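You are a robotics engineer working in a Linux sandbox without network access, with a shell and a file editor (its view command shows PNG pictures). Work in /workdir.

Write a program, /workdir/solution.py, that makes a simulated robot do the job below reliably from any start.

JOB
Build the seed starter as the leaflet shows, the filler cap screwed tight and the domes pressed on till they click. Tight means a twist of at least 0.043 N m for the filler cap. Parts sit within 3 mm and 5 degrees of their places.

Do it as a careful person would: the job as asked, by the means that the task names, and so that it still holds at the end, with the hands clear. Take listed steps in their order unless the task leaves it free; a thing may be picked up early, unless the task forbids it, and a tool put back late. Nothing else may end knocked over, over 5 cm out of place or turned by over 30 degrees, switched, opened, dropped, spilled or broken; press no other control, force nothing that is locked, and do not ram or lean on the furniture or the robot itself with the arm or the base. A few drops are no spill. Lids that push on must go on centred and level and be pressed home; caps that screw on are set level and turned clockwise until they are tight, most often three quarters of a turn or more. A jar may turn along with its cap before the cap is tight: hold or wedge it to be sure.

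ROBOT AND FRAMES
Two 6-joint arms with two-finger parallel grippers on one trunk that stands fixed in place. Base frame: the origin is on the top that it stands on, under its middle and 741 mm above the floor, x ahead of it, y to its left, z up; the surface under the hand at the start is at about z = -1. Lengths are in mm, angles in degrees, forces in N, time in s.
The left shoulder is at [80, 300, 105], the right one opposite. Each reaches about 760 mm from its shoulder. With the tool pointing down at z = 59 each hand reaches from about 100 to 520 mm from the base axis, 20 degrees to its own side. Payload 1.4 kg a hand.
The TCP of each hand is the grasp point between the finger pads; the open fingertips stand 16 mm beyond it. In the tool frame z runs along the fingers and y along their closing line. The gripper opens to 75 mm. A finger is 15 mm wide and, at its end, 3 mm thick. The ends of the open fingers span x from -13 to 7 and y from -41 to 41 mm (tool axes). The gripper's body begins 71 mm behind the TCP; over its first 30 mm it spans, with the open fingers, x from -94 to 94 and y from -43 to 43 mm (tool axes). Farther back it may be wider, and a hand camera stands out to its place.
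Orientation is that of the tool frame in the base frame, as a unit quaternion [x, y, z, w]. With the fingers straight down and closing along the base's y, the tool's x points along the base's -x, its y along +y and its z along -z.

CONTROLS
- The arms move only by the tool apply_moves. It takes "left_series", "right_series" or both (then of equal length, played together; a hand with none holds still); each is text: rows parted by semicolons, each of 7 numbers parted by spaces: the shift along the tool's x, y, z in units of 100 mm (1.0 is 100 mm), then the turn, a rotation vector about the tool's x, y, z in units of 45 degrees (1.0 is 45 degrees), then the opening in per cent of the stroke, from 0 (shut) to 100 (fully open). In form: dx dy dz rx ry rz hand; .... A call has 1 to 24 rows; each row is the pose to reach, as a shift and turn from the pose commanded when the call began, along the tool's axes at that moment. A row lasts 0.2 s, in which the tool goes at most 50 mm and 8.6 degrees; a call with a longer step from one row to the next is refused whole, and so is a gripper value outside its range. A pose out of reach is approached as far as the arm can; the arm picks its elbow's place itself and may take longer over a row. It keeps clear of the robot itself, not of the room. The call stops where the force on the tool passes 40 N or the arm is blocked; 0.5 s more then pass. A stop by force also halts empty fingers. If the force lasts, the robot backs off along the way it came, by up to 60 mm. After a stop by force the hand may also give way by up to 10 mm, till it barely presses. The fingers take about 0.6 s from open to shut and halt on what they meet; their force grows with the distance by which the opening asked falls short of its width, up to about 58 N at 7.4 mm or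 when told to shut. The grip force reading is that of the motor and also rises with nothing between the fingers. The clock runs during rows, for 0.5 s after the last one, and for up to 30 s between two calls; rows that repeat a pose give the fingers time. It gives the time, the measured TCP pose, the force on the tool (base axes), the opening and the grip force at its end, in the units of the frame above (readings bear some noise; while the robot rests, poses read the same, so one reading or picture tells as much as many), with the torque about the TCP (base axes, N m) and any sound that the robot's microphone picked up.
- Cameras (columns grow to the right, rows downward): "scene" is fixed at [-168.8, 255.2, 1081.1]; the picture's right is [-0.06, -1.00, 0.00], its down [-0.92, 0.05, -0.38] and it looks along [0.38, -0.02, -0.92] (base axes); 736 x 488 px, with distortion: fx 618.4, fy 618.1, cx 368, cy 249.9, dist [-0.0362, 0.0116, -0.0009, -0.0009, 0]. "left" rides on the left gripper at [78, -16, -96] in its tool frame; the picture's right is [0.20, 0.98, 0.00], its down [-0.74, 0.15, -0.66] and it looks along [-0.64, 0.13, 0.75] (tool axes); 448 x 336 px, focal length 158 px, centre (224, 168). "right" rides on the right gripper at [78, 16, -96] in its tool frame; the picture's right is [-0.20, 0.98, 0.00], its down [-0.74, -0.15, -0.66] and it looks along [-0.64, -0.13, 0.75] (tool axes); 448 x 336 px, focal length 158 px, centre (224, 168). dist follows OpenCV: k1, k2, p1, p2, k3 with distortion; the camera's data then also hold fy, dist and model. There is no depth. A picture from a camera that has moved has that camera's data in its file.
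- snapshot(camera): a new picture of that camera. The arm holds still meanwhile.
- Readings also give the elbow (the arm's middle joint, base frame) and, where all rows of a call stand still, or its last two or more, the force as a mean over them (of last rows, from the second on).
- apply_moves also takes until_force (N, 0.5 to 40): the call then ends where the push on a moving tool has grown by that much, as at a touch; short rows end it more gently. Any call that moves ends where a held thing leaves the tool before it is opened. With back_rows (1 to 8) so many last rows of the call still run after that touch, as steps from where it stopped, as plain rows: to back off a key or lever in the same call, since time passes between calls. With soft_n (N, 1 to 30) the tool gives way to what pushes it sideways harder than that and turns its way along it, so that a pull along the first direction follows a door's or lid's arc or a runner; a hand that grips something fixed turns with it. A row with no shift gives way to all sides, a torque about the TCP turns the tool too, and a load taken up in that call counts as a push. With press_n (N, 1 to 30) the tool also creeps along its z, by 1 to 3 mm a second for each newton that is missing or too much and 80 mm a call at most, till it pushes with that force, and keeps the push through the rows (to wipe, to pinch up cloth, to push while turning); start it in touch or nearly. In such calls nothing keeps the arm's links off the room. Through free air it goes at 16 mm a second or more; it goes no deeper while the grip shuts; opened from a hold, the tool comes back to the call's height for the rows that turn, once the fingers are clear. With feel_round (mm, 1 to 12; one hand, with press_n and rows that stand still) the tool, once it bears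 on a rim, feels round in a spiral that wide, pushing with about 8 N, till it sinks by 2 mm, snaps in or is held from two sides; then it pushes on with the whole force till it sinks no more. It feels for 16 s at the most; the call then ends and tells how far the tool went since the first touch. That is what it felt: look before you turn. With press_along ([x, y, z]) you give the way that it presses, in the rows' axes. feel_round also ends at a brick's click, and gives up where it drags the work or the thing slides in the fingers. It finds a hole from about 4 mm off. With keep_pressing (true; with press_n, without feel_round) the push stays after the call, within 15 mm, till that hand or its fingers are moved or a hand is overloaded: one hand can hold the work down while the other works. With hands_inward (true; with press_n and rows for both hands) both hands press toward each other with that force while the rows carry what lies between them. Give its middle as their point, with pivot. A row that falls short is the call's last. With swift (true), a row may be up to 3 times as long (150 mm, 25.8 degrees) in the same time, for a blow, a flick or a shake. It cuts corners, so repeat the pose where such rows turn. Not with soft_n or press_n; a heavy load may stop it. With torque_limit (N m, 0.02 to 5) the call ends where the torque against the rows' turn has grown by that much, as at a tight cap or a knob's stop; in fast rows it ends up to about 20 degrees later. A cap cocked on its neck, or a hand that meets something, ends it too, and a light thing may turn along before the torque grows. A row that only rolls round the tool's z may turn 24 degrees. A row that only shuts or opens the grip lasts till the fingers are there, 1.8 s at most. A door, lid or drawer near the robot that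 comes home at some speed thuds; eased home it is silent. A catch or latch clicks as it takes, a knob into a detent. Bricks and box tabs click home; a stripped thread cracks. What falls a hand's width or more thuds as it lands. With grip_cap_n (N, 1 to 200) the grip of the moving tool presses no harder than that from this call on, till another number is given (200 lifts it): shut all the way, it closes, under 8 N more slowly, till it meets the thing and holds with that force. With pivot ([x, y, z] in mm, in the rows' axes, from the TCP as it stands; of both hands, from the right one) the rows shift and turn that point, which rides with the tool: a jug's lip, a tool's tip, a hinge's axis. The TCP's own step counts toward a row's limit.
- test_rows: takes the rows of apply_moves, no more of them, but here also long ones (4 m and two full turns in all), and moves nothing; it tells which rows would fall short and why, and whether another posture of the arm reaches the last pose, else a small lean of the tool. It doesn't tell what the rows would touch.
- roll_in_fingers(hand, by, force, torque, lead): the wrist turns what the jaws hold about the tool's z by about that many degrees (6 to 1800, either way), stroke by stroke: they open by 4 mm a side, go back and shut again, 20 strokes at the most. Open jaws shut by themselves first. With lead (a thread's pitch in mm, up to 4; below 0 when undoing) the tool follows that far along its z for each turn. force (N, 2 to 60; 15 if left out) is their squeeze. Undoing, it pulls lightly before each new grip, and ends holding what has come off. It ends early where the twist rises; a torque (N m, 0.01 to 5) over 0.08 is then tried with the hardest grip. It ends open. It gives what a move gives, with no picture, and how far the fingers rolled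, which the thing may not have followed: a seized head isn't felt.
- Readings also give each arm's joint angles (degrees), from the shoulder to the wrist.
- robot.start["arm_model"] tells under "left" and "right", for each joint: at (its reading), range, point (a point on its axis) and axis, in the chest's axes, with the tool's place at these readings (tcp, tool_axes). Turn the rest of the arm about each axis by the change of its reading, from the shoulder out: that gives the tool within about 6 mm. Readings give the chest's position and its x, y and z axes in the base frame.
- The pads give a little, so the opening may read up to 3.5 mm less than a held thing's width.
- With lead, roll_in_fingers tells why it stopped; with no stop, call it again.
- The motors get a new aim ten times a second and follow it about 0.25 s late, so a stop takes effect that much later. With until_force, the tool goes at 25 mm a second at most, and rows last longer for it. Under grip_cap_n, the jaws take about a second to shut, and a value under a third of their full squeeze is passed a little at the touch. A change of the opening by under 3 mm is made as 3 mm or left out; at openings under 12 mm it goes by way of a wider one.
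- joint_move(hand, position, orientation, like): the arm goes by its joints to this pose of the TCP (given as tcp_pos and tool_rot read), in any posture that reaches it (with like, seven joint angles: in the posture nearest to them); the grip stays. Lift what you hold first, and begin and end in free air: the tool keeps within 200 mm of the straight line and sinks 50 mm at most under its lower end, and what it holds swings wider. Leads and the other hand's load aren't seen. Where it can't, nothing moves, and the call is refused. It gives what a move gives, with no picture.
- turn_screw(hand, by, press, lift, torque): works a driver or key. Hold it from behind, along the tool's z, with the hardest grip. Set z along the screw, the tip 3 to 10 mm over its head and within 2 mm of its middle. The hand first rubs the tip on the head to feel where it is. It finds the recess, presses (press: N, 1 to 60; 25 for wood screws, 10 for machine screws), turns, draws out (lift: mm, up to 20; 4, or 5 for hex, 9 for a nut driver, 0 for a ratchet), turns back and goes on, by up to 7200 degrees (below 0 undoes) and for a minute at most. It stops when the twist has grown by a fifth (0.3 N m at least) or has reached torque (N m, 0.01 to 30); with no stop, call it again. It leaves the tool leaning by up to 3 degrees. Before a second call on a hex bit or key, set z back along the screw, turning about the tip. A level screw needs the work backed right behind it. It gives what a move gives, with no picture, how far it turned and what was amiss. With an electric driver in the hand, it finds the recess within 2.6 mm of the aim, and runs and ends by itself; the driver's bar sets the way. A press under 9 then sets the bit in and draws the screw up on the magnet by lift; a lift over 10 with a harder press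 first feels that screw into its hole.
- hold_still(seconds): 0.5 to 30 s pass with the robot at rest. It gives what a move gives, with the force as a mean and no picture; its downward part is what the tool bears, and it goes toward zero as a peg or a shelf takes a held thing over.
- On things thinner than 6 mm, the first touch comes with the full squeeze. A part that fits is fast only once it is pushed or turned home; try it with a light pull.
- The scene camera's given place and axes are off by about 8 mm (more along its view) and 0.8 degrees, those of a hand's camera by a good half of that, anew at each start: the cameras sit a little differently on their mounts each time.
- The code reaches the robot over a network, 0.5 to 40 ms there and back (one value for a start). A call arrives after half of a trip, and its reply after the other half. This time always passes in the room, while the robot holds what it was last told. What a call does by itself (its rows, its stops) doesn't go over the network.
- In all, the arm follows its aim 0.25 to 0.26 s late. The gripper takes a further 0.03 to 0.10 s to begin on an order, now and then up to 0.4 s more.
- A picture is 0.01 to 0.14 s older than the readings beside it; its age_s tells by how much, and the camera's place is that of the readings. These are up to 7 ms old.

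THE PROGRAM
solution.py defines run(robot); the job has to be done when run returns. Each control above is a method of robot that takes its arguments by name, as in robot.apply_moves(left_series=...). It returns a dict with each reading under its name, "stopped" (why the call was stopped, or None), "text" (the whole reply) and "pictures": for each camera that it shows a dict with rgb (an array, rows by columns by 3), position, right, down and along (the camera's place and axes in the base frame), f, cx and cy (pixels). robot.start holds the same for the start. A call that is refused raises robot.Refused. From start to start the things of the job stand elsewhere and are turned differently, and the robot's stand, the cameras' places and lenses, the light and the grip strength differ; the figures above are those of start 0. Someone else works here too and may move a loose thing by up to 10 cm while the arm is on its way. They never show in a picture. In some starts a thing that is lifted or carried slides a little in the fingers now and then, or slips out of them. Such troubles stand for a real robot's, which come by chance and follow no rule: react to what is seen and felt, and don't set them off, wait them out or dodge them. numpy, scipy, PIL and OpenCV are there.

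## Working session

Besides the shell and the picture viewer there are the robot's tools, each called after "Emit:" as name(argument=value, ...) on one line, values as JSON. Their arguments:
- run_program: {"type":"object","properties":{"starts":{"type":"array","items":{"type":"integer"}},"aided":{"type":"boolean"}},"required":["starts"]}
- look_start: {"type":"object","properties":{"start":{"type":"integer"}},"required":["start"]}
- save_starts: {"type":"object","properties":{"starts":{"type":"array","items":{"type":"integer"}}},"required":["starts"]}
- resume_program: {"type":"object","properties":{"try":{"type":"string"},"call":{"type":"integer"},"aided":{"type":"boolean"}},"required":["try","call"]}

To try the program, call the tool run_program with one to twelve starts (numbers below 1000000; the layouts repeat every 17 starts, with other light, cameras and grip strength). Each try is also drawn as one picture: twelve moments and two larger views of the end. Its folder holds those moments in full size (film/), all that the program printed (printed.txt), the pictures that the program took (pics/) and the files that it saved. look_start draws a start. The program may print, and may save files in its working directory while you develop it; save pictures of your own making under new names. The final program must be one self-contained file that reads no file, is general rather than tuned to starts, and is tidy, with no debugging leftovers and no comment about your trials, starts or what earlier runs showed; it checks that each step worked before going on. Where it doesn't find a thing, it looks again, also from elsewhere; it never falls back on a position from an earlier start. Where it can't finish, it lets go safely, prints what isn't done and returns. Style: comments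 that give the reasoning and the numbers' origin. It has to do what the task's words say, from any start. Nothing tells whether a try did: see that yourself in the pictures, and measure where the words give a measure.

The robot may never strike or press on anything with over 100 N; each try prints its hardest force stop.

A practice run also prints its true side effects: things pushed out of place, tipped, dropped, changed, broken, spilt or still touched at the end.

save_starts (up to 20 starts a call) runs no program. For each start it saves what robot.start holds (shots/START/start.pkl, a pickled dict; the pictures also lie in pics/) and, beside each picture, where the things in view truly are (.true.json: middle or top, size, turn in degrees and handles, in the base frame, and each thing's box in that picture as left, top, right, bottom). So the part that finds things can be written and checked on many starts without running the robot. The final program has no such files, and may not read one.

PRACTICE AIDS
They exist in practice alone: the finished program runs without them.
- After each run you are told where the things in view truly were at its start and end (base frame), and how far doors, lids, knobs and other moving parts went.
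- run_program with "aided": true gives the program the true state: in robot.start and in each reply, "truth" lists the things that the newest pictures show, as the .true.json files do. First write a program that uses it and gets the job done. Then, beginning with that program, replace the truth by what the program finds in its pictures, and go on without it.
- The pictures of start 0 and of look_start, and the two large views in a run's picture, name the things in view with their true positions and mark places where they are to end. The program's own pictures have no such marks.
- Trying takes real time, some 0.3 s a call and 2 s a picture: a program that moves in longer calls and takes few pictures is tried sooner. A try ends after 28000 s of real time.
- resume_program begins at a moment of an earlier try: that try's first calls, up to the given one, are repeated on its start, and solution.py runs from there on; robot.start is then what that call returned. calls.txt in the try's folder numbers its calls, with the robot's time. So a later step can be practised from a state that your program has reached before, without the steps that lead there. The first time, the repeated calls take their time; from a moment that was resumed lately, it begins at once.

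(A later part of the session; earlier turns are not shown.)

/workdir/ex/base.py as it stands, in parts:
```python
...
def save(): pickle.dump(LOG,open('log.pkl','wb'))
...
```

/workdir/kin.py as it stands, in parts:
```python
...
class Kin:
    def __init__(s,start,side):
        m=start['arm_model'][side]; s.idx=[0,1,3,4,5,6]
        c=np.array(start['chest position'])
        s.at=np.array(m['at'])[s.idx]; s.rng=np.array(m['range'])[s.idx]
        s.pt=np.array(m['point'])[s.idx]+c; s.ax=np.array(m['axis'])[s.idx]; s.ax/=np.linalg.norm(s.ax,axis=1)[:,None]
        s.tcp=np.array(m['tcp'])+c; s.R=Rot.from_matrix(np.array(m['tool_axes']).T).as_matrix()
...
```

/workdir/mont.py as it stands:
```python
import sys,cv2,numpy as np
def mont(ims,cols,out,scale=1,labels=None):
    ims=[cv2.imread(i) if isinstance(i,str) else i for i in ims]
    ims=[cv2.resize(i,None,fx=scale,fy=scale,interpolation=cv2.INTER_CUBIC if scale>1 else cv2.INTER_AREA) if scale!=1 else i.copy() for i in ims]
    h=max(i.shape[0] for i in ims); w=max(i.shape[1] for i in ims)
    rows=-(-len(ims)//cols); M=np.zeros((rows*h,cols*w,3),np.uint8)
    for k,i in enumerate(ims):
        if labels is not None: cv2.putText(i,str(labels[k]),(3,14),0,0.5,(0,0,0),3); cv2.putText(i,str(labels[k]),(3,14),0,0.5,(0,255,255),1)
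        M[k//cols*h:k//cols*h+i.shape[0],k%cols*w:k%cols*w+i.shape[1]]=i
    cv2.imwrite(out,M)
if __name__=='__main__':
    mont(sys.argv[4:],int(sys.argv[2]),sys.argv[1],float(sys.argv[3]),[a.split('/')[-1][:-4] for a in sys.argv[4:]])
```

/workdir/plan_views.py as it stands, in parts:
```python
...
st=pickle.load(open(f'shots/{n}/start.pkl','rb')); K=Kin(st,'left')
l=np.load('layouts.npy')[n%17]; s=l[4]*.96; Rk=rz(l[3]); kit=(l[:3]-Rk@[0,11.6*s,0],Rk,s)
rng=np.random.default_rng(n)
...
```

Emit:
run_program(starts=[2], aided=true)

```text
start 2: the program ran to its end; ended at 193 s after 158 calls; force stops 0; side effects: none; picture: runs/005_start2/film.png
truly, at the start (base frame, mm): mini pump middle [179.0, 608.0, 35.0], turned -86.0 degrees; pod deck middle [205.0, 419.0, 19.0], turned -86.0 degrees; yellow pod basket middle [207.0, 234.0, 32.0], turned -86.0 degrees; peat pellet middle [302.0, 241.0, 32.0], turned -86.0 degrees; purple pod basket middle [212.0, 168.0, 32.0], turned -86.0 degrees; peat pellet middle [307.0, 175.0, 32.0], turned -86.0 degrees; orange pod basket middle [217.0, 102.0, 32.0], turned -86.0 degrees; peat pellet middle [312.0, 109.0, 32.0], turned -86.0 degrees; lamp mast middle [379.0, 623.0, 103.0], turned -86.0 degrees; lamp head middle [272.0, 708.0, 17.0], turned -176.0 degrees; filler cap middle [269.0, 615.0, 10.0], turned -86.0 degrees; pod dome middle [397.0, 248.0, 18.0], turned -86.0 degrees; pod dome middle [401.0, 182.0, 18.0], turned -86.0 degrees; pod dome middle [406.0, 116.0, 18.0], turned -86.0 degrees; planter tank middle [360.0, 431.0, 40.0], turned -86.0 degrees; potting board middle [293.0, 426.0, 19.0], turned -86.0 degrees
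truly, at the end (base frame, mm): mini pump middle [179.0, 608.0, 35.0], turned -86.0 degrees; pod deck middle [205.0, 419.0, 19.0], turned -86.0 degrees; yellow pod basket middle [207.0, 234.0, 32.0], turned -86.0 degrees; peat pellet middle [302.0, 241.0, 32.0], turned -86.0 degrees; purple pod basket middle [212.0, 168.0, 32.0], turned -86.0 degrees; peat pellet middle [307.0, 175.0, 32.0], turned -86.0 degrees; orange pod basket middle [217.0, 102.0, 32.0], turned -86.0 degrees; peat pellet middle [312.0, 109.0, 32.0], turned -86.0 degrees; lamp mast middle [379.0, 623.0, 103.0], turned -85.0 degrees; lamp head middle [272.0, 708.0, 17.0], turned -176.0 degrees; filler cap middle [269.0, 615.0, 10.0], turned -86.0 degrees; pod dome middle [397.0, 248.0, 18.0], turned -86.0 degrees; pod dome middle [401.0, 182.0, 18.0], turned -86.0 degrees; pod dome middle [406.0, 116.0, 18.0], turned -86.0 degrees; linen napkin middle [353.0, -92.0, 10.0], its own corners [[373.0, -76.0, -6.0], [397.0, -173.0, -3.0], [417.0, -166.0, 15.0], [356.0, 41.0, -6.0]], 28% lying open; guest tray leaflet middle [602.0, -103.0, 126.0], turned -86.0 degrees
```

```bash
cd /workdir; cat > t.py <<'E'
import pickle,sys
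from mont import mont
L=[l for l in pickle.load(open('runs/005_start2/log.pkl','rb')) if l['kind']=='snap']
ims=[l['o']['pictures']['left']['rgb'][::-1,::-1,::-1] for l in L]
print(len(ims))
idx=[0,2,4,6,8,15,17,19,20,22,24,27,30,32,34,37]
mont([ims[i][60:] for i in idx],4,'v/a.png',1,idx)
idx=[40,42,44,45,47,49,50,52,54,55,57,59,60,62,64,70]
mont([ims[i][60:] for i in idx],4,'v/b.png',1,idx)
E
python3 t.py
```

```text
71
```

View /workdir/v/a.png

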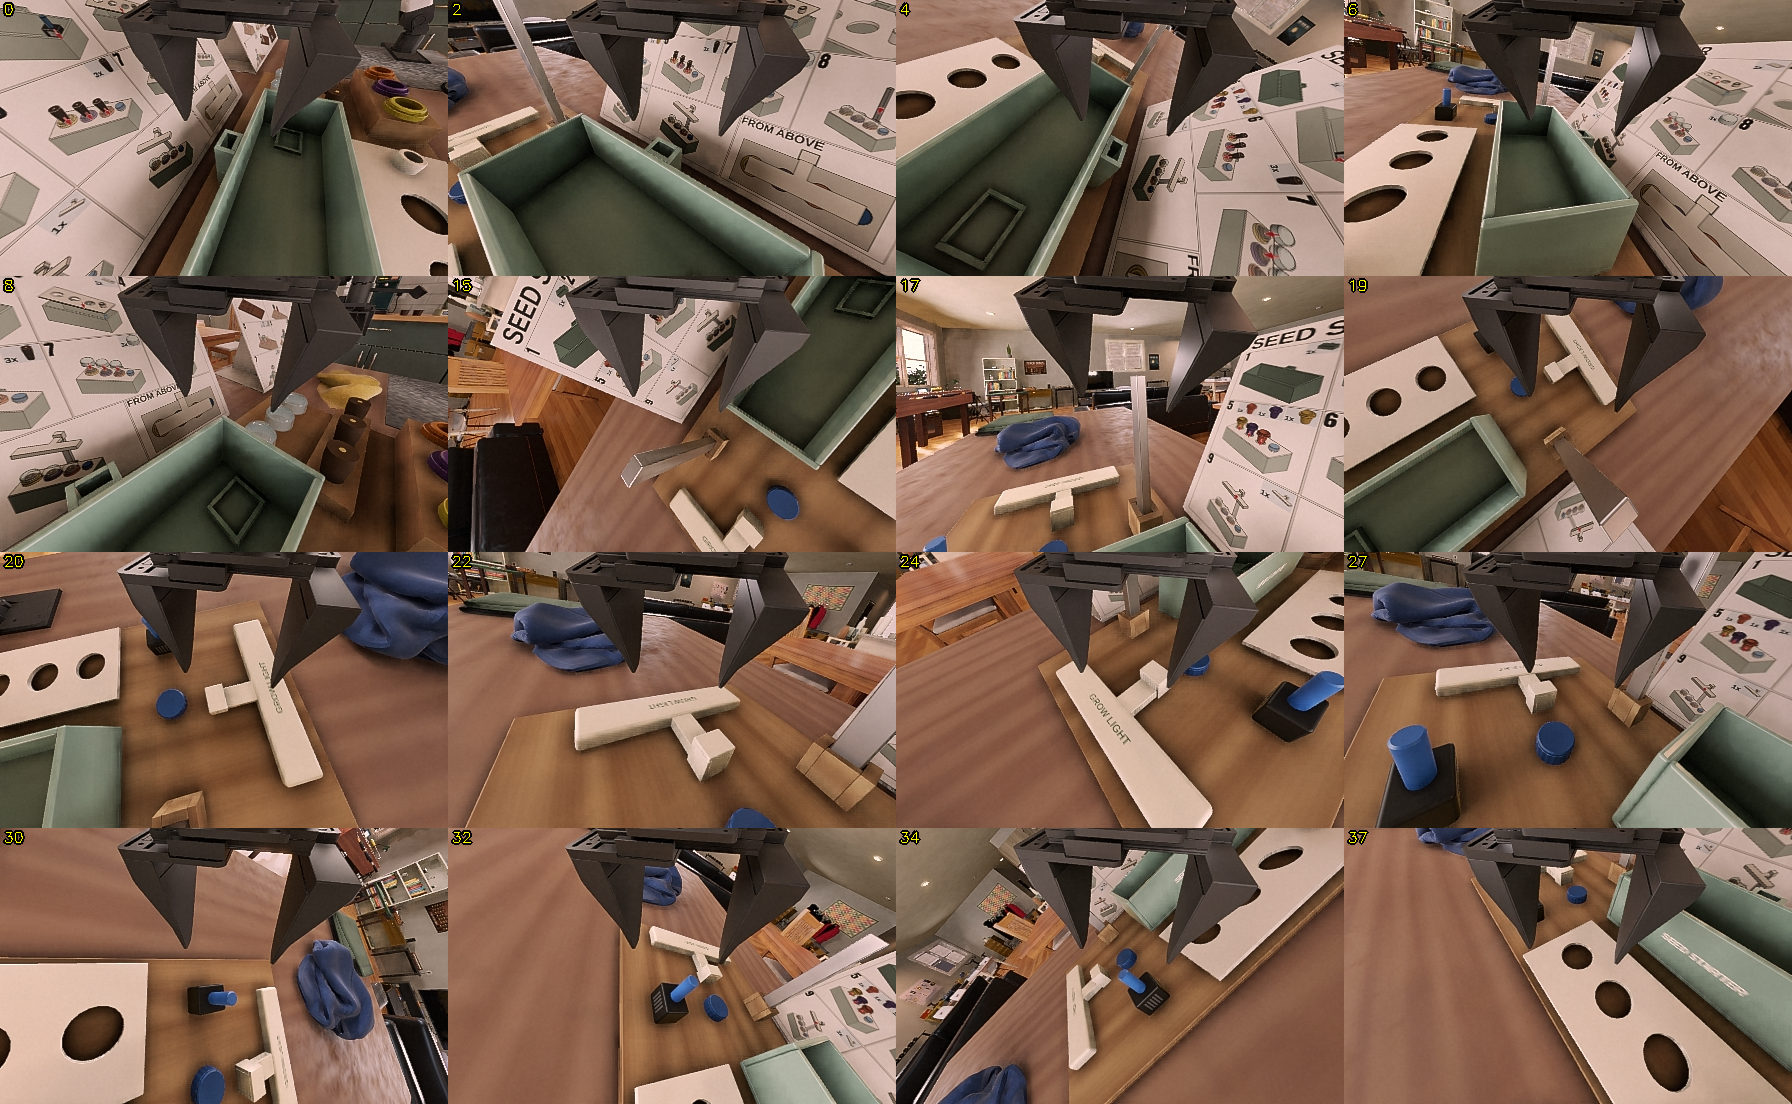

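View /workdir/v/b.png

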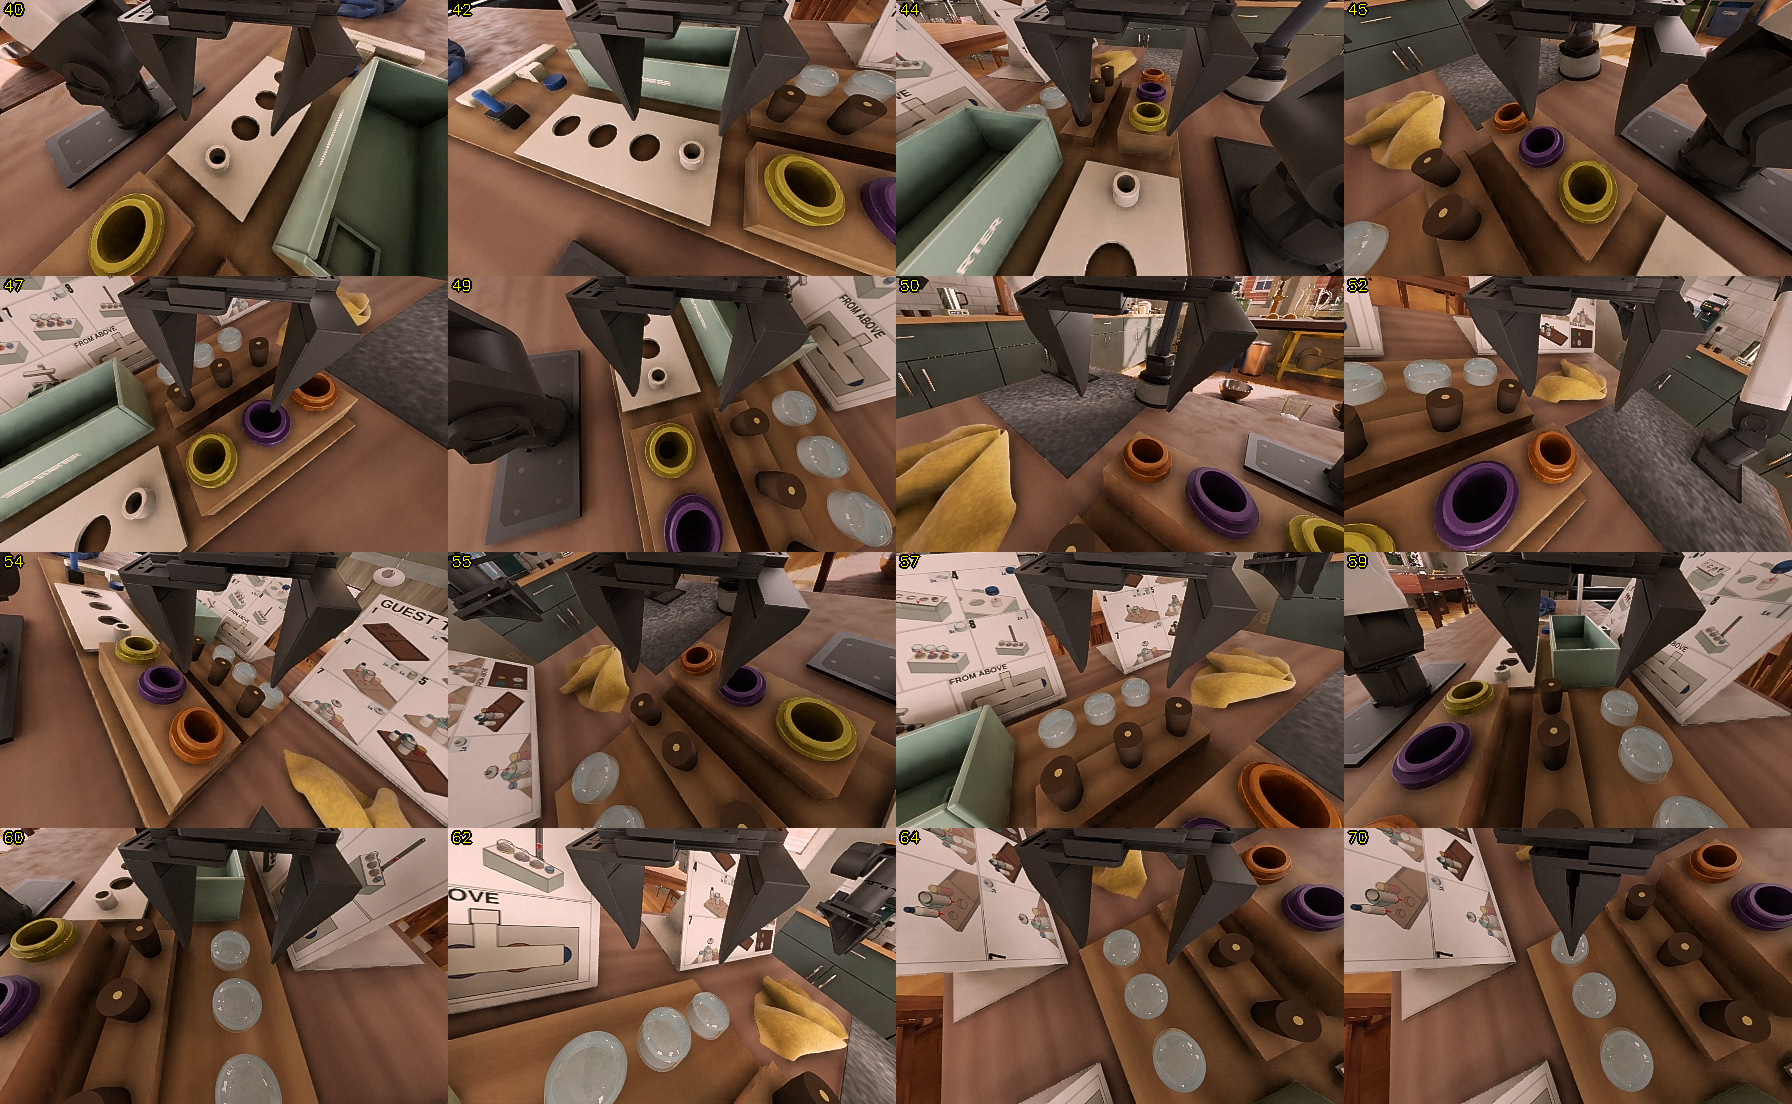

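```bash
cd /workdir; cat > t.py <<'E'
import pickle,sys,numpy as np
from mont import mont
L=[l for l in pickle.load(open('runs/005_start2/log.pkl','rb')) if l['kind']=='snap']
ims=[(255*(l['o']['pictures']['left']['rgb'][::-1,::-1,::-1][60:]/255.)**0.7).astype('u1') for l in L]
C=[(4,90,222),(8,95,205),(22,255,195),(22,390,215),(27,70,215),(27,212,190),(32,235,172),(44,228,200),(52,140,222),(52,100,125),(57,200,160),(62,230,205)]
mont([ims[i][y-50:y+50,x-55:x+55] for i,x,y in C],4,'v/a.png',3.6,[c[0] for c in C])
E
python3 t.py
```

```text
(no output)
```

View /workdir/v/a.png

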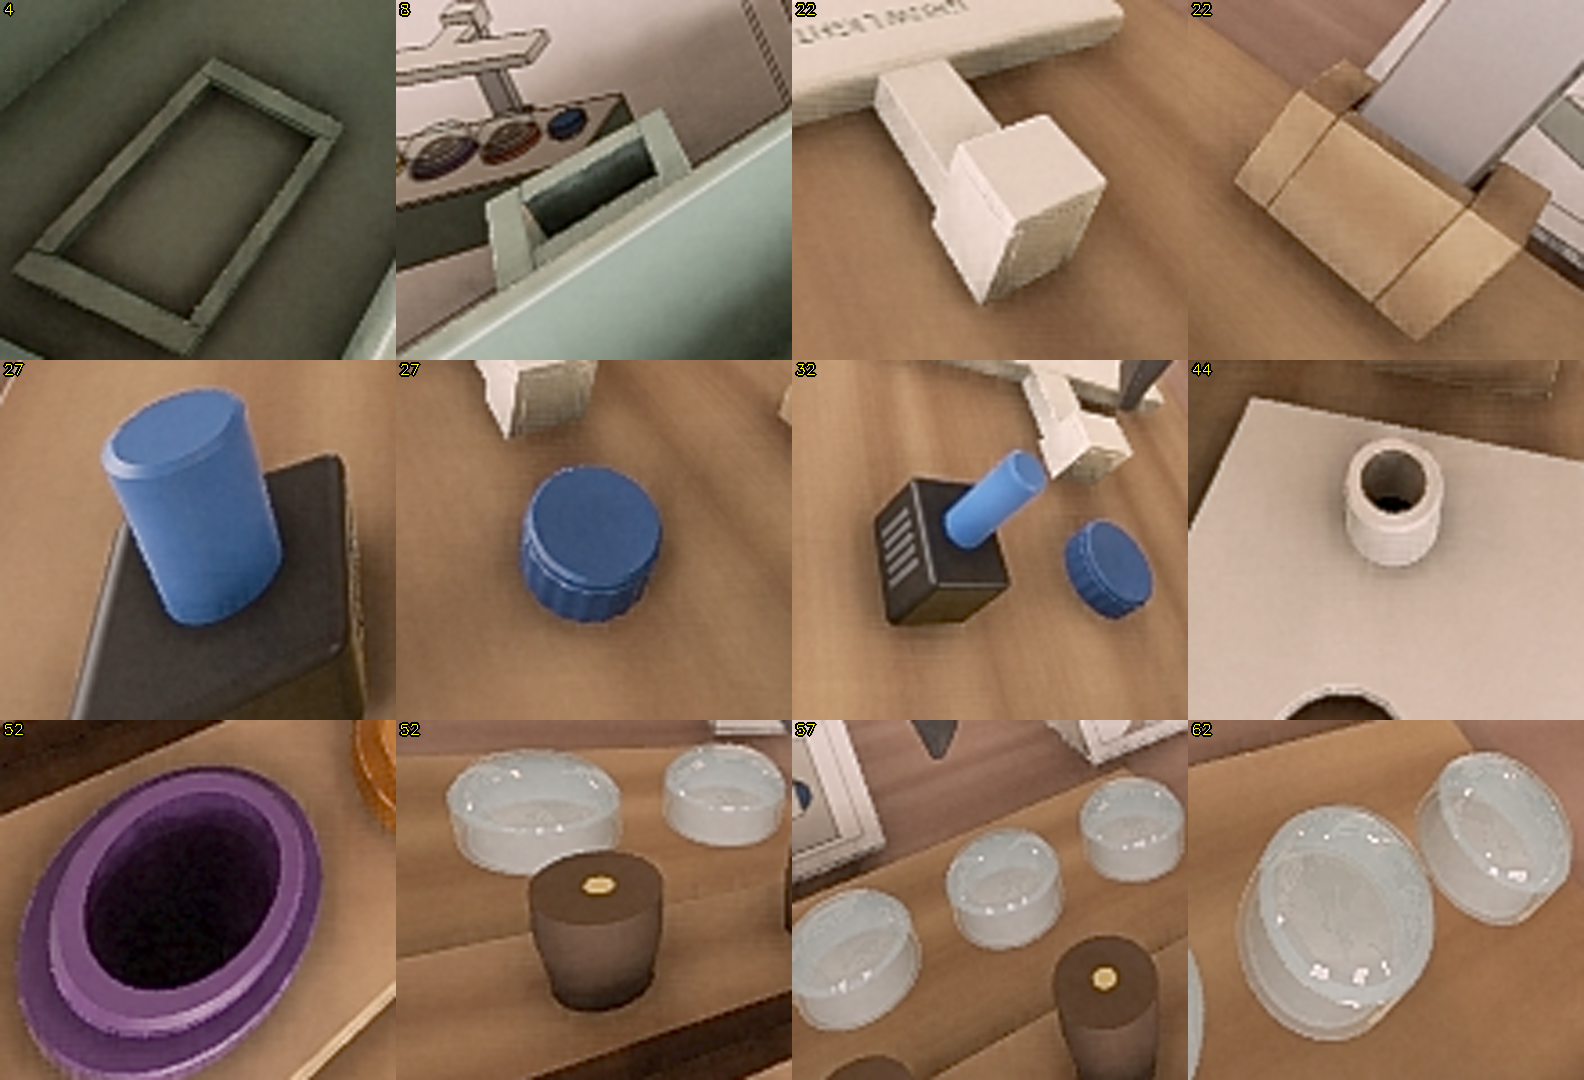

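```bash
cd /workdir; mkdir -p src; cat > src/a_geom.py <<'E'
import cv2
import numpy as np
from scipy.spatial.transform import Rotation

# ---------------------------------------------------------------- poses
# A pose is a 4 x 4 matrix. Lengths are in mm; angles are in degrees wherever
# they are written as numbers, and in radians inside rotation vectors.

X, Y, Z = np.eye(3)


def turn(w):
    return cv2.Rodrigues(np.asarray(w, float))[0]


def rotvec(R):
    return Rotation.from_matrix(R[:3, :3]).as_rotvec()


def rx(a):
    return turn(X * np.radians(a))


def ry(a):
    return turn(Y * np.radians(a))


def rz(a):
    return turn(Z * np.radians(a))


def pose(p=(0, 0, 0), R=None):
    T = np.eye(4)
    T[:3, 3] = p
    if R is not None:
        T[:3, :3] = R
    return T


def inv(T):
    return pose(-T[:3, :3].T @ T[:3, 3], T[:3, :3].T)


def carry(T, points):
    return np.asarray(points, float) @ T[:3, :3].T + T[:3, 3]


def nudged(T, d):
    """T shifted by d[:3] and turned about its own origin by d[3:], in the outer axes."""
    return pose(T[:3, 3] + d[:3], turn(d[3:]) @ T[:3, :3])


def offset(T, start):
    """The d for which nudged(start, d) is T."""
    return np.r_[T[:3, 3] - start[:3, 3], rotvec(T[:3, :3] @ start[:3, :3].T)]


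def norm(v):
    return np.linalg.norm(v, axis=-1)


def unit(v):
    return v / np.maximum(norm(v), 1e-9)[..., None]


def yaw_of(T):
    return np.degrees(np.arctan2(T[1, 0], T[0, 0]))


def tilt_of(T):
    return np.degrees(np.arccos(np.clip(T[2, 2], -1, 1)))


def wrap(a, period=360):
    return (a + period / 2) % period - period / 2


# ---------------------------------------------------------------- solids

SPACING = 2.5  # mm between the points on an edge: two or three pixels at working distance


class Solid:
    """A profile swept round an upright axis, along circles or along rectangles.

    A ring is (radius, z) or (half length, half width, z). The rings run with
    the material on their left: out along the bottom, up the outside, in over
    the top and down the inside. Rings listed in mute make no visible edge.
    """

    def __init__(self, centre, rings, mute=(), holes=()):
        self.centre = np.array([*centre, 0.0])
        self.round = len(rings[0]) == 2
        self.rings = np.array([(r[0], r[-2], r[-1]) for r in rings], float)
        self.holes = holes
        step = np.diff(self.rings[:, [0, 2]], axis=0)
        self.normals = unit(np.c_[step[:, 1], -step[:, 0]])
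        top = self.rings.max(axis=0)
        low = self.rings[:, 2].min()
        self.box = self.centre + np.array([[-top[0], -top[1], low], top])
        edges = [self._ring(k) for k in range(len(rings)) if self.rings[k, 0] > 0 and k not in mute]
        if not self.round:
            edges += [self._corners(k) for k in range(len(step)) if abs(step[k, 1]) > SPACING]
        self.edges = np.concatenate(edges)

    @staticmethod
    def _spread(length):
        n = max(1, int(length / SPACING + 0.37))
        return (np.arange(n) + 0.5) / n

    def _ring(self, k):
        """Rows of point, tangent and the normals of the two faces that meet at ring k."""
        a, b, z = self.rings[k]
        if self.round:
            t = 2 * np.pi * self._spread(2 * np.pi * max(a, 7))
            out = np.c_[np.cos(t), np.sin(t), 0 * t]
            points = a * out
        else:
            sides = [(X, a, b), (Y, b, a), (-X, a, b), (-Y, b, a)]
            spans = [(2 * self._spread(2 * half) - 1) * half for _, _, half in sides]
            points = np.vstack([d * far + np.outer(t, np.cross(Z, d)) for (d, far, _), t in zip(sides, spans)])
            out = np.vstack([np.tile(d, (len(t), 1)) for (d, _, _), t in zip(sides, spans)])
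        faces = self.normals[[max(k - 1, 0), min(k, len(self.normals) - 1)]]
        return np.stack([points + self.centre + z * Z, np.cross(Z, out)] + [out * n[0] + Z * n[1] for n in faces], 1)

    def _corners(self, k):
        (a, b, z0), (_, _, z1) = self.rings[k:k + 2]
        side = self.normals[k, 0]
        return np.array([[self.centre + (i * a, j * b, z0 + t * (z1 - z0)), Z, i * side * X, j * side * Y]
                         for i in (-1, 1) for j in (-1, 1) for t in self._spread(abs(z1 - z0))])

    def outline(self, eye):
        """Points and tangents of the edges that face the eye, and for each the
        way out of the solid if it lies on the silhouette (else zero)."""
        P, T, N1, N2 = self.edges.transpose(1, 0, 2)
        view = unit(eye - P)
        c1, c2 = (view * N1).sum(1), (view * N2).sum(1)
        rows = [np.stack([P, T, (N1 + N2) * (c1 * c2 < 0)[:, None]], 1)[np.maximum(c1, c2) > 0]]
        e = eye - self.centre
        for k, (nr, nz) in enumerate(self.normals if self.round else ()):
            (r0, _, z0), (r1, _, z1) = self.rings[k:k + 2]
            if nr < 0.05 or abs(graze := (nr * r0 + nz * (z0 - e[2])) / (nr * norm(e[:2]) + 1e-9)) >= 1:
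                continue
            t = self._spread(np.hypot(r1 - r0, z1 - z0))[:, None]
            for a in np.arctan2(e[1], e[0]) + np.arccos(graze) * np.array([-1, 1]):
                out = np.array([np.cos(a), np.sin(a), 0])
                along = (r1 - r0) * out + (z1 - z0) * Z
                points = self.centre + r0 * out + z0 * Z + t * along
                rows.append(np.stack([points, unit(along) + 0 * t, nr * out + nz * Z + 0 * t], 1))
        return np.concatenate(rows)

    def first_hit(self, eye, rays):
        """How far along each ray (in its own lengths) the solid is first met; inf for a miss."""
        found = np.full(len(rays), np.inf)
        rays = np.where(np.abs(rays) < 1e-9, 1e-9, rays)
        slabs = (self.box[:, None] + [[[-0.1]], [[0.1]]] - eye) / rays
        near = np.maximum(slabs.min(0).max(1), 0) <= slabs.max(0).min(1)
        if not near.any():
            return found
        e, d = eye - self.centre, rays[near]
        best = found[near]
        for r0, r1 in zip(self.rings, self.rings[1:]):
            if r0[2] == r1[2]:
                t = (r0[2] - e[2]) / d[:, 2]
                xy = e[:2] + t[:, None] * d[:, :2]
                within = [norm(xy) < r[0] if self.round else (np.abs(xy) < r[:2]).all(1) for r in (r0, r1)]
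                met = within[0] != within[1]
                for x, radius in self.holes:
                    met &= norm(xy - (x, 0)) > radius
                best = np.where(met & (t > 0) & (t < best), t, best)
                continue
            if self.round:
                slope = (r1[0] - r0[0]) / (r1[2] - r0[2])
                radius = r0[0] + slope * (e[2] - r0[2])
                a = d[:, 0] ** 2 + d[:, 1] ** 2 - (slope * d[:, 2]) ** 2
                b = d[:, :2] @ e[:2] - radius * slope * d[:, 2]
                disc = b * b - a * (e[:2] @ e[:2] - radius ** 2)
                met = disc > 0
                both = [(-b + s * np.sqrt(np.abs(disc))) / a for s in (-1, 1)]
            else:
                walls = (np.array([[-r0[:2]], [r0[:2]]]) - e[:2]) / d[:, :2]
                both = [walls.min(0).max(1), walls.max(0).min(1)]
                met = both[0] < both[1]
            for t in both:
                z = e[2] + t * d[:, 2]
                best = np.where(met & ((z - r0[2]) * (z - r1[2]) < 0) & (t > 0) & (t < best), t, best)
        found[near] = best
        return found


def block(centre, a, b, z0, z1, **more):
    return Solid(centre, [(0, 0, z0), (a, b, z0), (a, b, z1), (0, 0, z1)], **more)


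def well(centre, a, b, wall, z0, z1, floor, **more):
    """An open box with the inner half sizes a and b."""
    A, B = a + wall, b + wall
    return Solid(centre, [(0, 0, z0), (A, B, z0), (A, B, z1), (a, b, z1), (a, b, floor), (0, 0, floor)], **more)


E
cat > cal.py <<'E'
exec(open('src/a_geom.py').read())
import pickle
from mont import mont
np.set_printoptions(precision=2,suppress=True,linewidth=200)
P0=dict(tw=4,tf=4,bayx=91,bayy=0,baya=18.6,bayb=15.6,bayw=4,bayh=12,sy=66.6,sa=10.6,sb=6.6,sw=5,sz=75,sz0=30,
 dz0=8,dz1=12,h0=-85,h1=-27,h2=31,hr=18,nx=91,nr=13,ni=9,nz=32,
 ra=98,rb=32,rh=42,rx=251,ry=-155.6,qa=96,qb=22,qh=25,qx=251,qy=-60.7,ma=10.6,mb=6.6,mw=6,mh=30,
 pa=18,pb=15,ph=30,pnx=0,pnr=7,pnz=64,capr=17,caph=15,
 bf=25,bf0=40,bf1=44,bc=21,bh=55,bi=16,pr=14.1,pr0=9,pz=57,seed=3,
 dr=24.5,dz=20,d2r=21,d2z=26,d3r=12,d3z=30,
 lb=18,lh=16,ly=-30.6,aa=9,ah=16,az0=0,ky=37,ka=14.6,kb=11.6,kh=28,msa=10,msb=6,msh=200,ta=125,tb=55,th=75,da=125,db=55,ba=350,bb=150)
def shapes(p):
    class q: pass
    q.__dict__; q=type('q',(),p)
    H=(q.h0,q.h1,q.h2)
    return dict(
     tank=[well((0,0),q.ta-q.tw,q.tb-q.tw,q.tw,0,q.th,q.tf,mute=[4]),well((q.bayx,q.bayy),q.baya,q.bayb,q.bayw,q.tf,q.bayh,q.tf+.1,mute=[1,4]),well((0,q.sy),q.sa,q.sb,q.sw,q.sz0,q.sz,q.sz0+4,mute=[4])],
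     deck=[block((0,0),q.da,q.db,q.dz0,q.dz1,holes=[(h,q.hr) for h in H])]+[Solid((h,0),[(q.hr+1,q.dz1),(q.hr,q.dz1),(q.hr,q.dz0),(q.hr+1,q.dz0)],mute=[0,3]) for h in H]+[Solid((q.nx,0),[(0,q.dz1),(q.nr,q.dz1),(q.nr,q.nz),(q.ni,q.nz),(q.ni,q.dz1)],mute=[4])],
     board=[block((0,-55),q.ba,q.bb,-9,0),block((q.rx,q.ry),q.ra,q.rb,0,q.rh),block((q.qx,q.qy),q.qa,q.qb,0,q.qh),well((-190,45),q.ma,q.mb,q.mw,0,q.mh,1,mute=[4])],
     pump=[block((0,0),q.pa,q.pb,0,q.ph),Solid((q.pnx,0),[(0,q.ph),(q.pnr,q.ph),(q.pnr,q.pnz),(0,q.pnz)])],
     cap=[Solid((0,0),[(0,0),(q.capr,0),(q.capr,q.caph),(0,q.caph)])],
     basket=[Solid((0,0),[(0,0),(12,0),(17,q.bf0),(q.bf,q.bf0),(q.bf,q.bf1),(q.bc,q.bf1),(q.bc,q.bh),(q.bi,q.bh),(10,3),(0,3)],mute=[8])],
     pellet=[Solid((0,0),[(0,0),(q.pr0,0),(q.pr,q.pz),(q.seed,q.pz),(0,q.pz)])],
     dome=[Solid((0,0),[(0,0),(q.dr,0),(q.dr,q.dz),(q.d2r,q.d2z),(q.d3r,q.d3z),(0,31)])],
     mast=[block((0,0),q.msa,q.msb,0,q.msh)],
     lamp=[block((0,q.ly),100,q.lb,0,q.lh),block((0,(q.ly+q.lb+q.ky-q.kb)/2),q.aa,(q.ky-q.kb-q.ly-q.lb)/2+2,q.az0,q.ah),block((0,q.ky),q.ka,q.kb,0,q.kh)])
PARTS=[('tank',pose()),('deck',pose((0,-143.4,0))),('board',pose()),('pump',pose((-190,-155,0))),('cap',pose((-190,-65,0))),('mast',pose((-190,45,0))),('lamp',pose((-283.3,-54.8,0),rz(-90)))]
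for i in range(3): PARTS+=[('basket',pose((184.8+66*i,-155.6,2))),('pellet',pose((184.8+66*i,-60.7,0))),('dome',pose((184.8+66*i,34.3,0)))]
def campose(c): return pose(c['position'],Rotation.from_matrix(np.array([c['right'],c['down'],c['along']]).T).as_matrix())
F=158.5; C0=np.array([223.5,167.5])
def proj(C,W):
    Q=(W-C[:3,3])@C[:3,:3]; return Q[:,:2]/np.maximum(Q[:,2:],1e-3)*F+C0,Q
def allpts(S,parts,C):
    rows=[];own=[]
    for k,(n,T) in enumerate(parts):
        e=carry(np.linalg.inv(T),C[:3,3]); r=np.concatenate([s.outline(e) for s in S[n]])
        if n=='dome': r=r[norm(r[:,2])>0]
        r=r@T[:3,:3].T; r[:,0]+=T[:3,3]; rows.append(r); own+=[k]*len(r)
    return np.concatenate(rows),np.array(own)
def visible(S,parts,C,mask):
    r,own=allpts(S,parts,C); uv,Q=proj(C,r[:,0]); h,w=mask.shape
    ok=(Q[:,2]>15)&(uv[:,0]>4)&(uv[:,0]<w-5)&(uv[:,1]>4)&(uv[:,1]<h-5); i=np.flatnonzero(ok)
    i=i[mask[uv[i,1].round().astype(int),uv[i,0].round().astype(int)]==0]
    for n,T in parts:
        Ti=np.linalg.inv(T); e=carry(Ti,C[:3,3])
        for s in S[n]:
            d=carry(Ti,r[i,0])-e; i=i[(1-s.first_hit(e,d))*norm(d)<0.7]
    return r[i],own[i],i
def normals(C,r):
    uv,Q=proj(C,r[:,0]); t=proj(C,r[:,0]+0.1*r[:,1])[0]-uv; L=norm(t)*10*SPACING; t=unit(t); n=np.c_[t[:,1],-t[:,0]]
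    g=np.c_[n*F/Q[:,2:],-(n*(uv-C0)).sum(1)/Q[:,2]]@C[:3,:3].T
    return uv,n,g,L
def prep(rgb):
    y=cv2.cvtColor(rgb.astype('f4')/255,cv2.COLOR_RGB2YCrCb)*255*np.array([1,1.5,1.5],'f4'); return cv2.GaussianBlur(y,(0,0),0.6)
def profile(img,uv,n,R):
    s=np.arange(-R-.5,R+.51,.5); t=np.c_[-n[:,1],n[:,0]]; p=0
    for k in(-1,0,1):
        m=((uv+k*t)[:,None]+s[None,:,None]*n[:,None]).astype('f4'); p=p+cv2.remap(img,m[...,0],m[...,1],cv2.INTER_CUBIC,borderMode=cv2.BORDER_REPLICATE)/3
    return s[1:-1],norm(p[:,2:]-p[:,:-2])
def peaks(s,G):
    a,b,c=G[:,:-2],G[:,1:-1],G[:,2:]; pk=(b>a)&(b>=c)
    pos=s[1:-1]+0.25*(a-c)/np.minimum(a-2*b+c,-1e-6)*pk
    from scipy.ndimage import maximum_filter1d
    return pos,pk*b*b/(b*b+16)*(b/ (maximum_filter1d(b,11,axis=1)+1e-6))
def pick(pos,w,pred,sig):
    sc=w*np.exp(-.5*((pos-pred[:,None])/sig)**2); j=sc.argmax(1); i=np.arange(len(j)); return pos[i,j],sc[i,j]
def draw(rgb,C,r,k=3,col=(0,255,0)):
    im=cv2.resize((255*(rgb[...,::-1]/255.)**.75).astype('u1'),None,fx=k,fy=k,interpolation=cv2.INTER_CUBIC)
    for u in (proj(C,r[:,0])[0]+.5)*k-.5: cv2.circle(im,tuple((u*16).round().astype(int)),12,col,-1,cv2.LINE_AA,4)
    return im[::-1,::-1]
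def fitcam(S,parts,C,img,mask,coarse=True,sigs=(4,3,2,1.5,1)):
    C1=C.copy()
    if coarse:
        r,own,_=visible(S,parts,C,mask); r=r[::2]
        gx,gy=cv2.Sobel(img,5,1,0)/8,cv2.Sobel(img,5,0,1)/8; maps=[]
        for a in np.arange(8)*np.pi/8:
            g=norm(gx*np.cos(a)+gy*np.sin(a)); o=norm(-gx*np.sin(a)+gy*np.cos(a)); g=np.maximum(g-2*o,0); g=g/(g+5); maps.append(cv2.GaussianBlur(g,(0,0),2)-.7*cv2.GaussianBlur(g,(0,0),6))
        maps=np.array(maps); uv,n,g,L=normals(C,r); b=np.round(np.arctan2(n[:,1],n[:,0])/np.pi*8).astype(int)%8; L=np.minimum(L,3)
        def score(d):
            u=proj(nudged(C,d),r[:,0])[0].round().astype(int); return (maps[b,u[:,1].clip(0,335),u[:,0].clip(0,447)]*L).sum()/L.sum()
        rng=np.random.default_rng(0); sd=np.array([4,4,4,.05,.05,.05]); D=rng.normal(size=(1500,6))*sd
        for it in range(6):
            sc=np.array([score(d) for d in D]); D=D[np.argsort(-sc)[:20]]; best=D[0]; D=np.vstack([D,np.repeat(D,12,0)+rng.normal(size=(240,6))*sd*[.5,.5,.5,.2,.2,.2]*.8**it])
        C=nudged(C,best)
    for sig in sigs:
        r,own,_=visible(S,parts,C,mask); uv,n,g,L=normals(C,r); pos,w=peaks(*profile(img,uv,n,int(2*sig+2)))
        J=-np.c_[g,np.cross(r[:,0]-C[:3,3],g)]; d=np.zeros(6); Pr=np.diag(1/np.array([8,8,8,.1,.1,.1])**2)
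        for it in range(5):
            m,ww=pick(pos,w,J@d,sig); ww=ww*np.minimum(L/3,1); d=np.linalg.solve((J.T*ww)@J/sig**2+Pr,J.T@(ww*m)/sig**2-Pr@offset(C,C1))
        C=nudged(C,d)
    return C,ww.sum()/np.minimum(L/3,1).sum()
def load(run,n):
    L=[l for l in pickle.load(open(f'runs/{run}/log.pkl','rb')) if l['kind']=='snap']
    l=np.load('layouts.npy')[n%17]; s=l[4]*.96; Rk=rz(l[3]); K=pose(l[:3]-Rk@[0,11.6*s,0],Rk)
    V=[]
    for l in L:
        c=l['o']['pictures']['left']; C=inv(K)@campose(c); C[:3,3]/=s
        V.append(dict(rgb=c['rgb'],Cr=C,C=C,tag=l['tag'],o=l['last'],pc=l['pc'],Rc=l['Rc'],cam=campose(c)))
    return V,K,s
E
cat > t.py <<'E'
from cal import *
V,K,s=load('005_start2',2); print(s); V=[v for v in V if v['tag']=='']
A=np.array([v['rgb'] for v in V]).astype('f4'); ch=(A[...,0]-A[...,2])/(A.sum(-1)+30)
m=(ch.std(0)<0.022).astype('u1'); m=cv2.morphologyEx(m,cv2.MORPH_CLOSE,np.ones((7,7))); n,lab=cv2.connectedComponents(m); m=(lab==lab[320,230]).astype('u1'); mask=cv2.dilate(m,np.ones((9,9))); np.save('mask2.npy',mask)
S=shapes(P0)
for v in V:
    v['C'],v['sc']=fitcam(S,PARTS,v['Cr'],prep(v['rgb']),mask); d=offset(v['C'],v['Cr'])
print(np.array([v['sc'] for v in V]))
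pickle.dump(V,open('V2.pkl','wb'))
idx=[4,20,40,47]
mont([draw(V[i]['rgb'],V[i]['C'],visible(S,PARTS,V[i]['C'],mask)[0],2)[120:] for i in idx],2,'v/a.png')
E
time python3 t.py
```

```text
1.0007845622330334
[0.65 0.69 0.79 0.72 0.69 0.65 0.72 0.77 0.57 0.64 0.65 0.66 0.68 0.7  0.67 0.7  0.67 0.72 0.7  0.73 0.64 0.66 0.67 0.65 0.65 0.61 0.68 0.67 0.64 0.71 0.72 0.67 0.72 0.68 0.65 0.69 0.67 0.69 0.77
 0.54 0.68 0.66 0.67 0.62 0.62 0.63 0.65 0.62 0.66 0.64 0.52 0.55 0.54 0.62 0.62 0.55 0.61 0.55 0.61 0.6  0.57 0.73 0.79 0.55 0.57]
real	0m22.121s
user	0m22.072s
sys	0m0.276s
```

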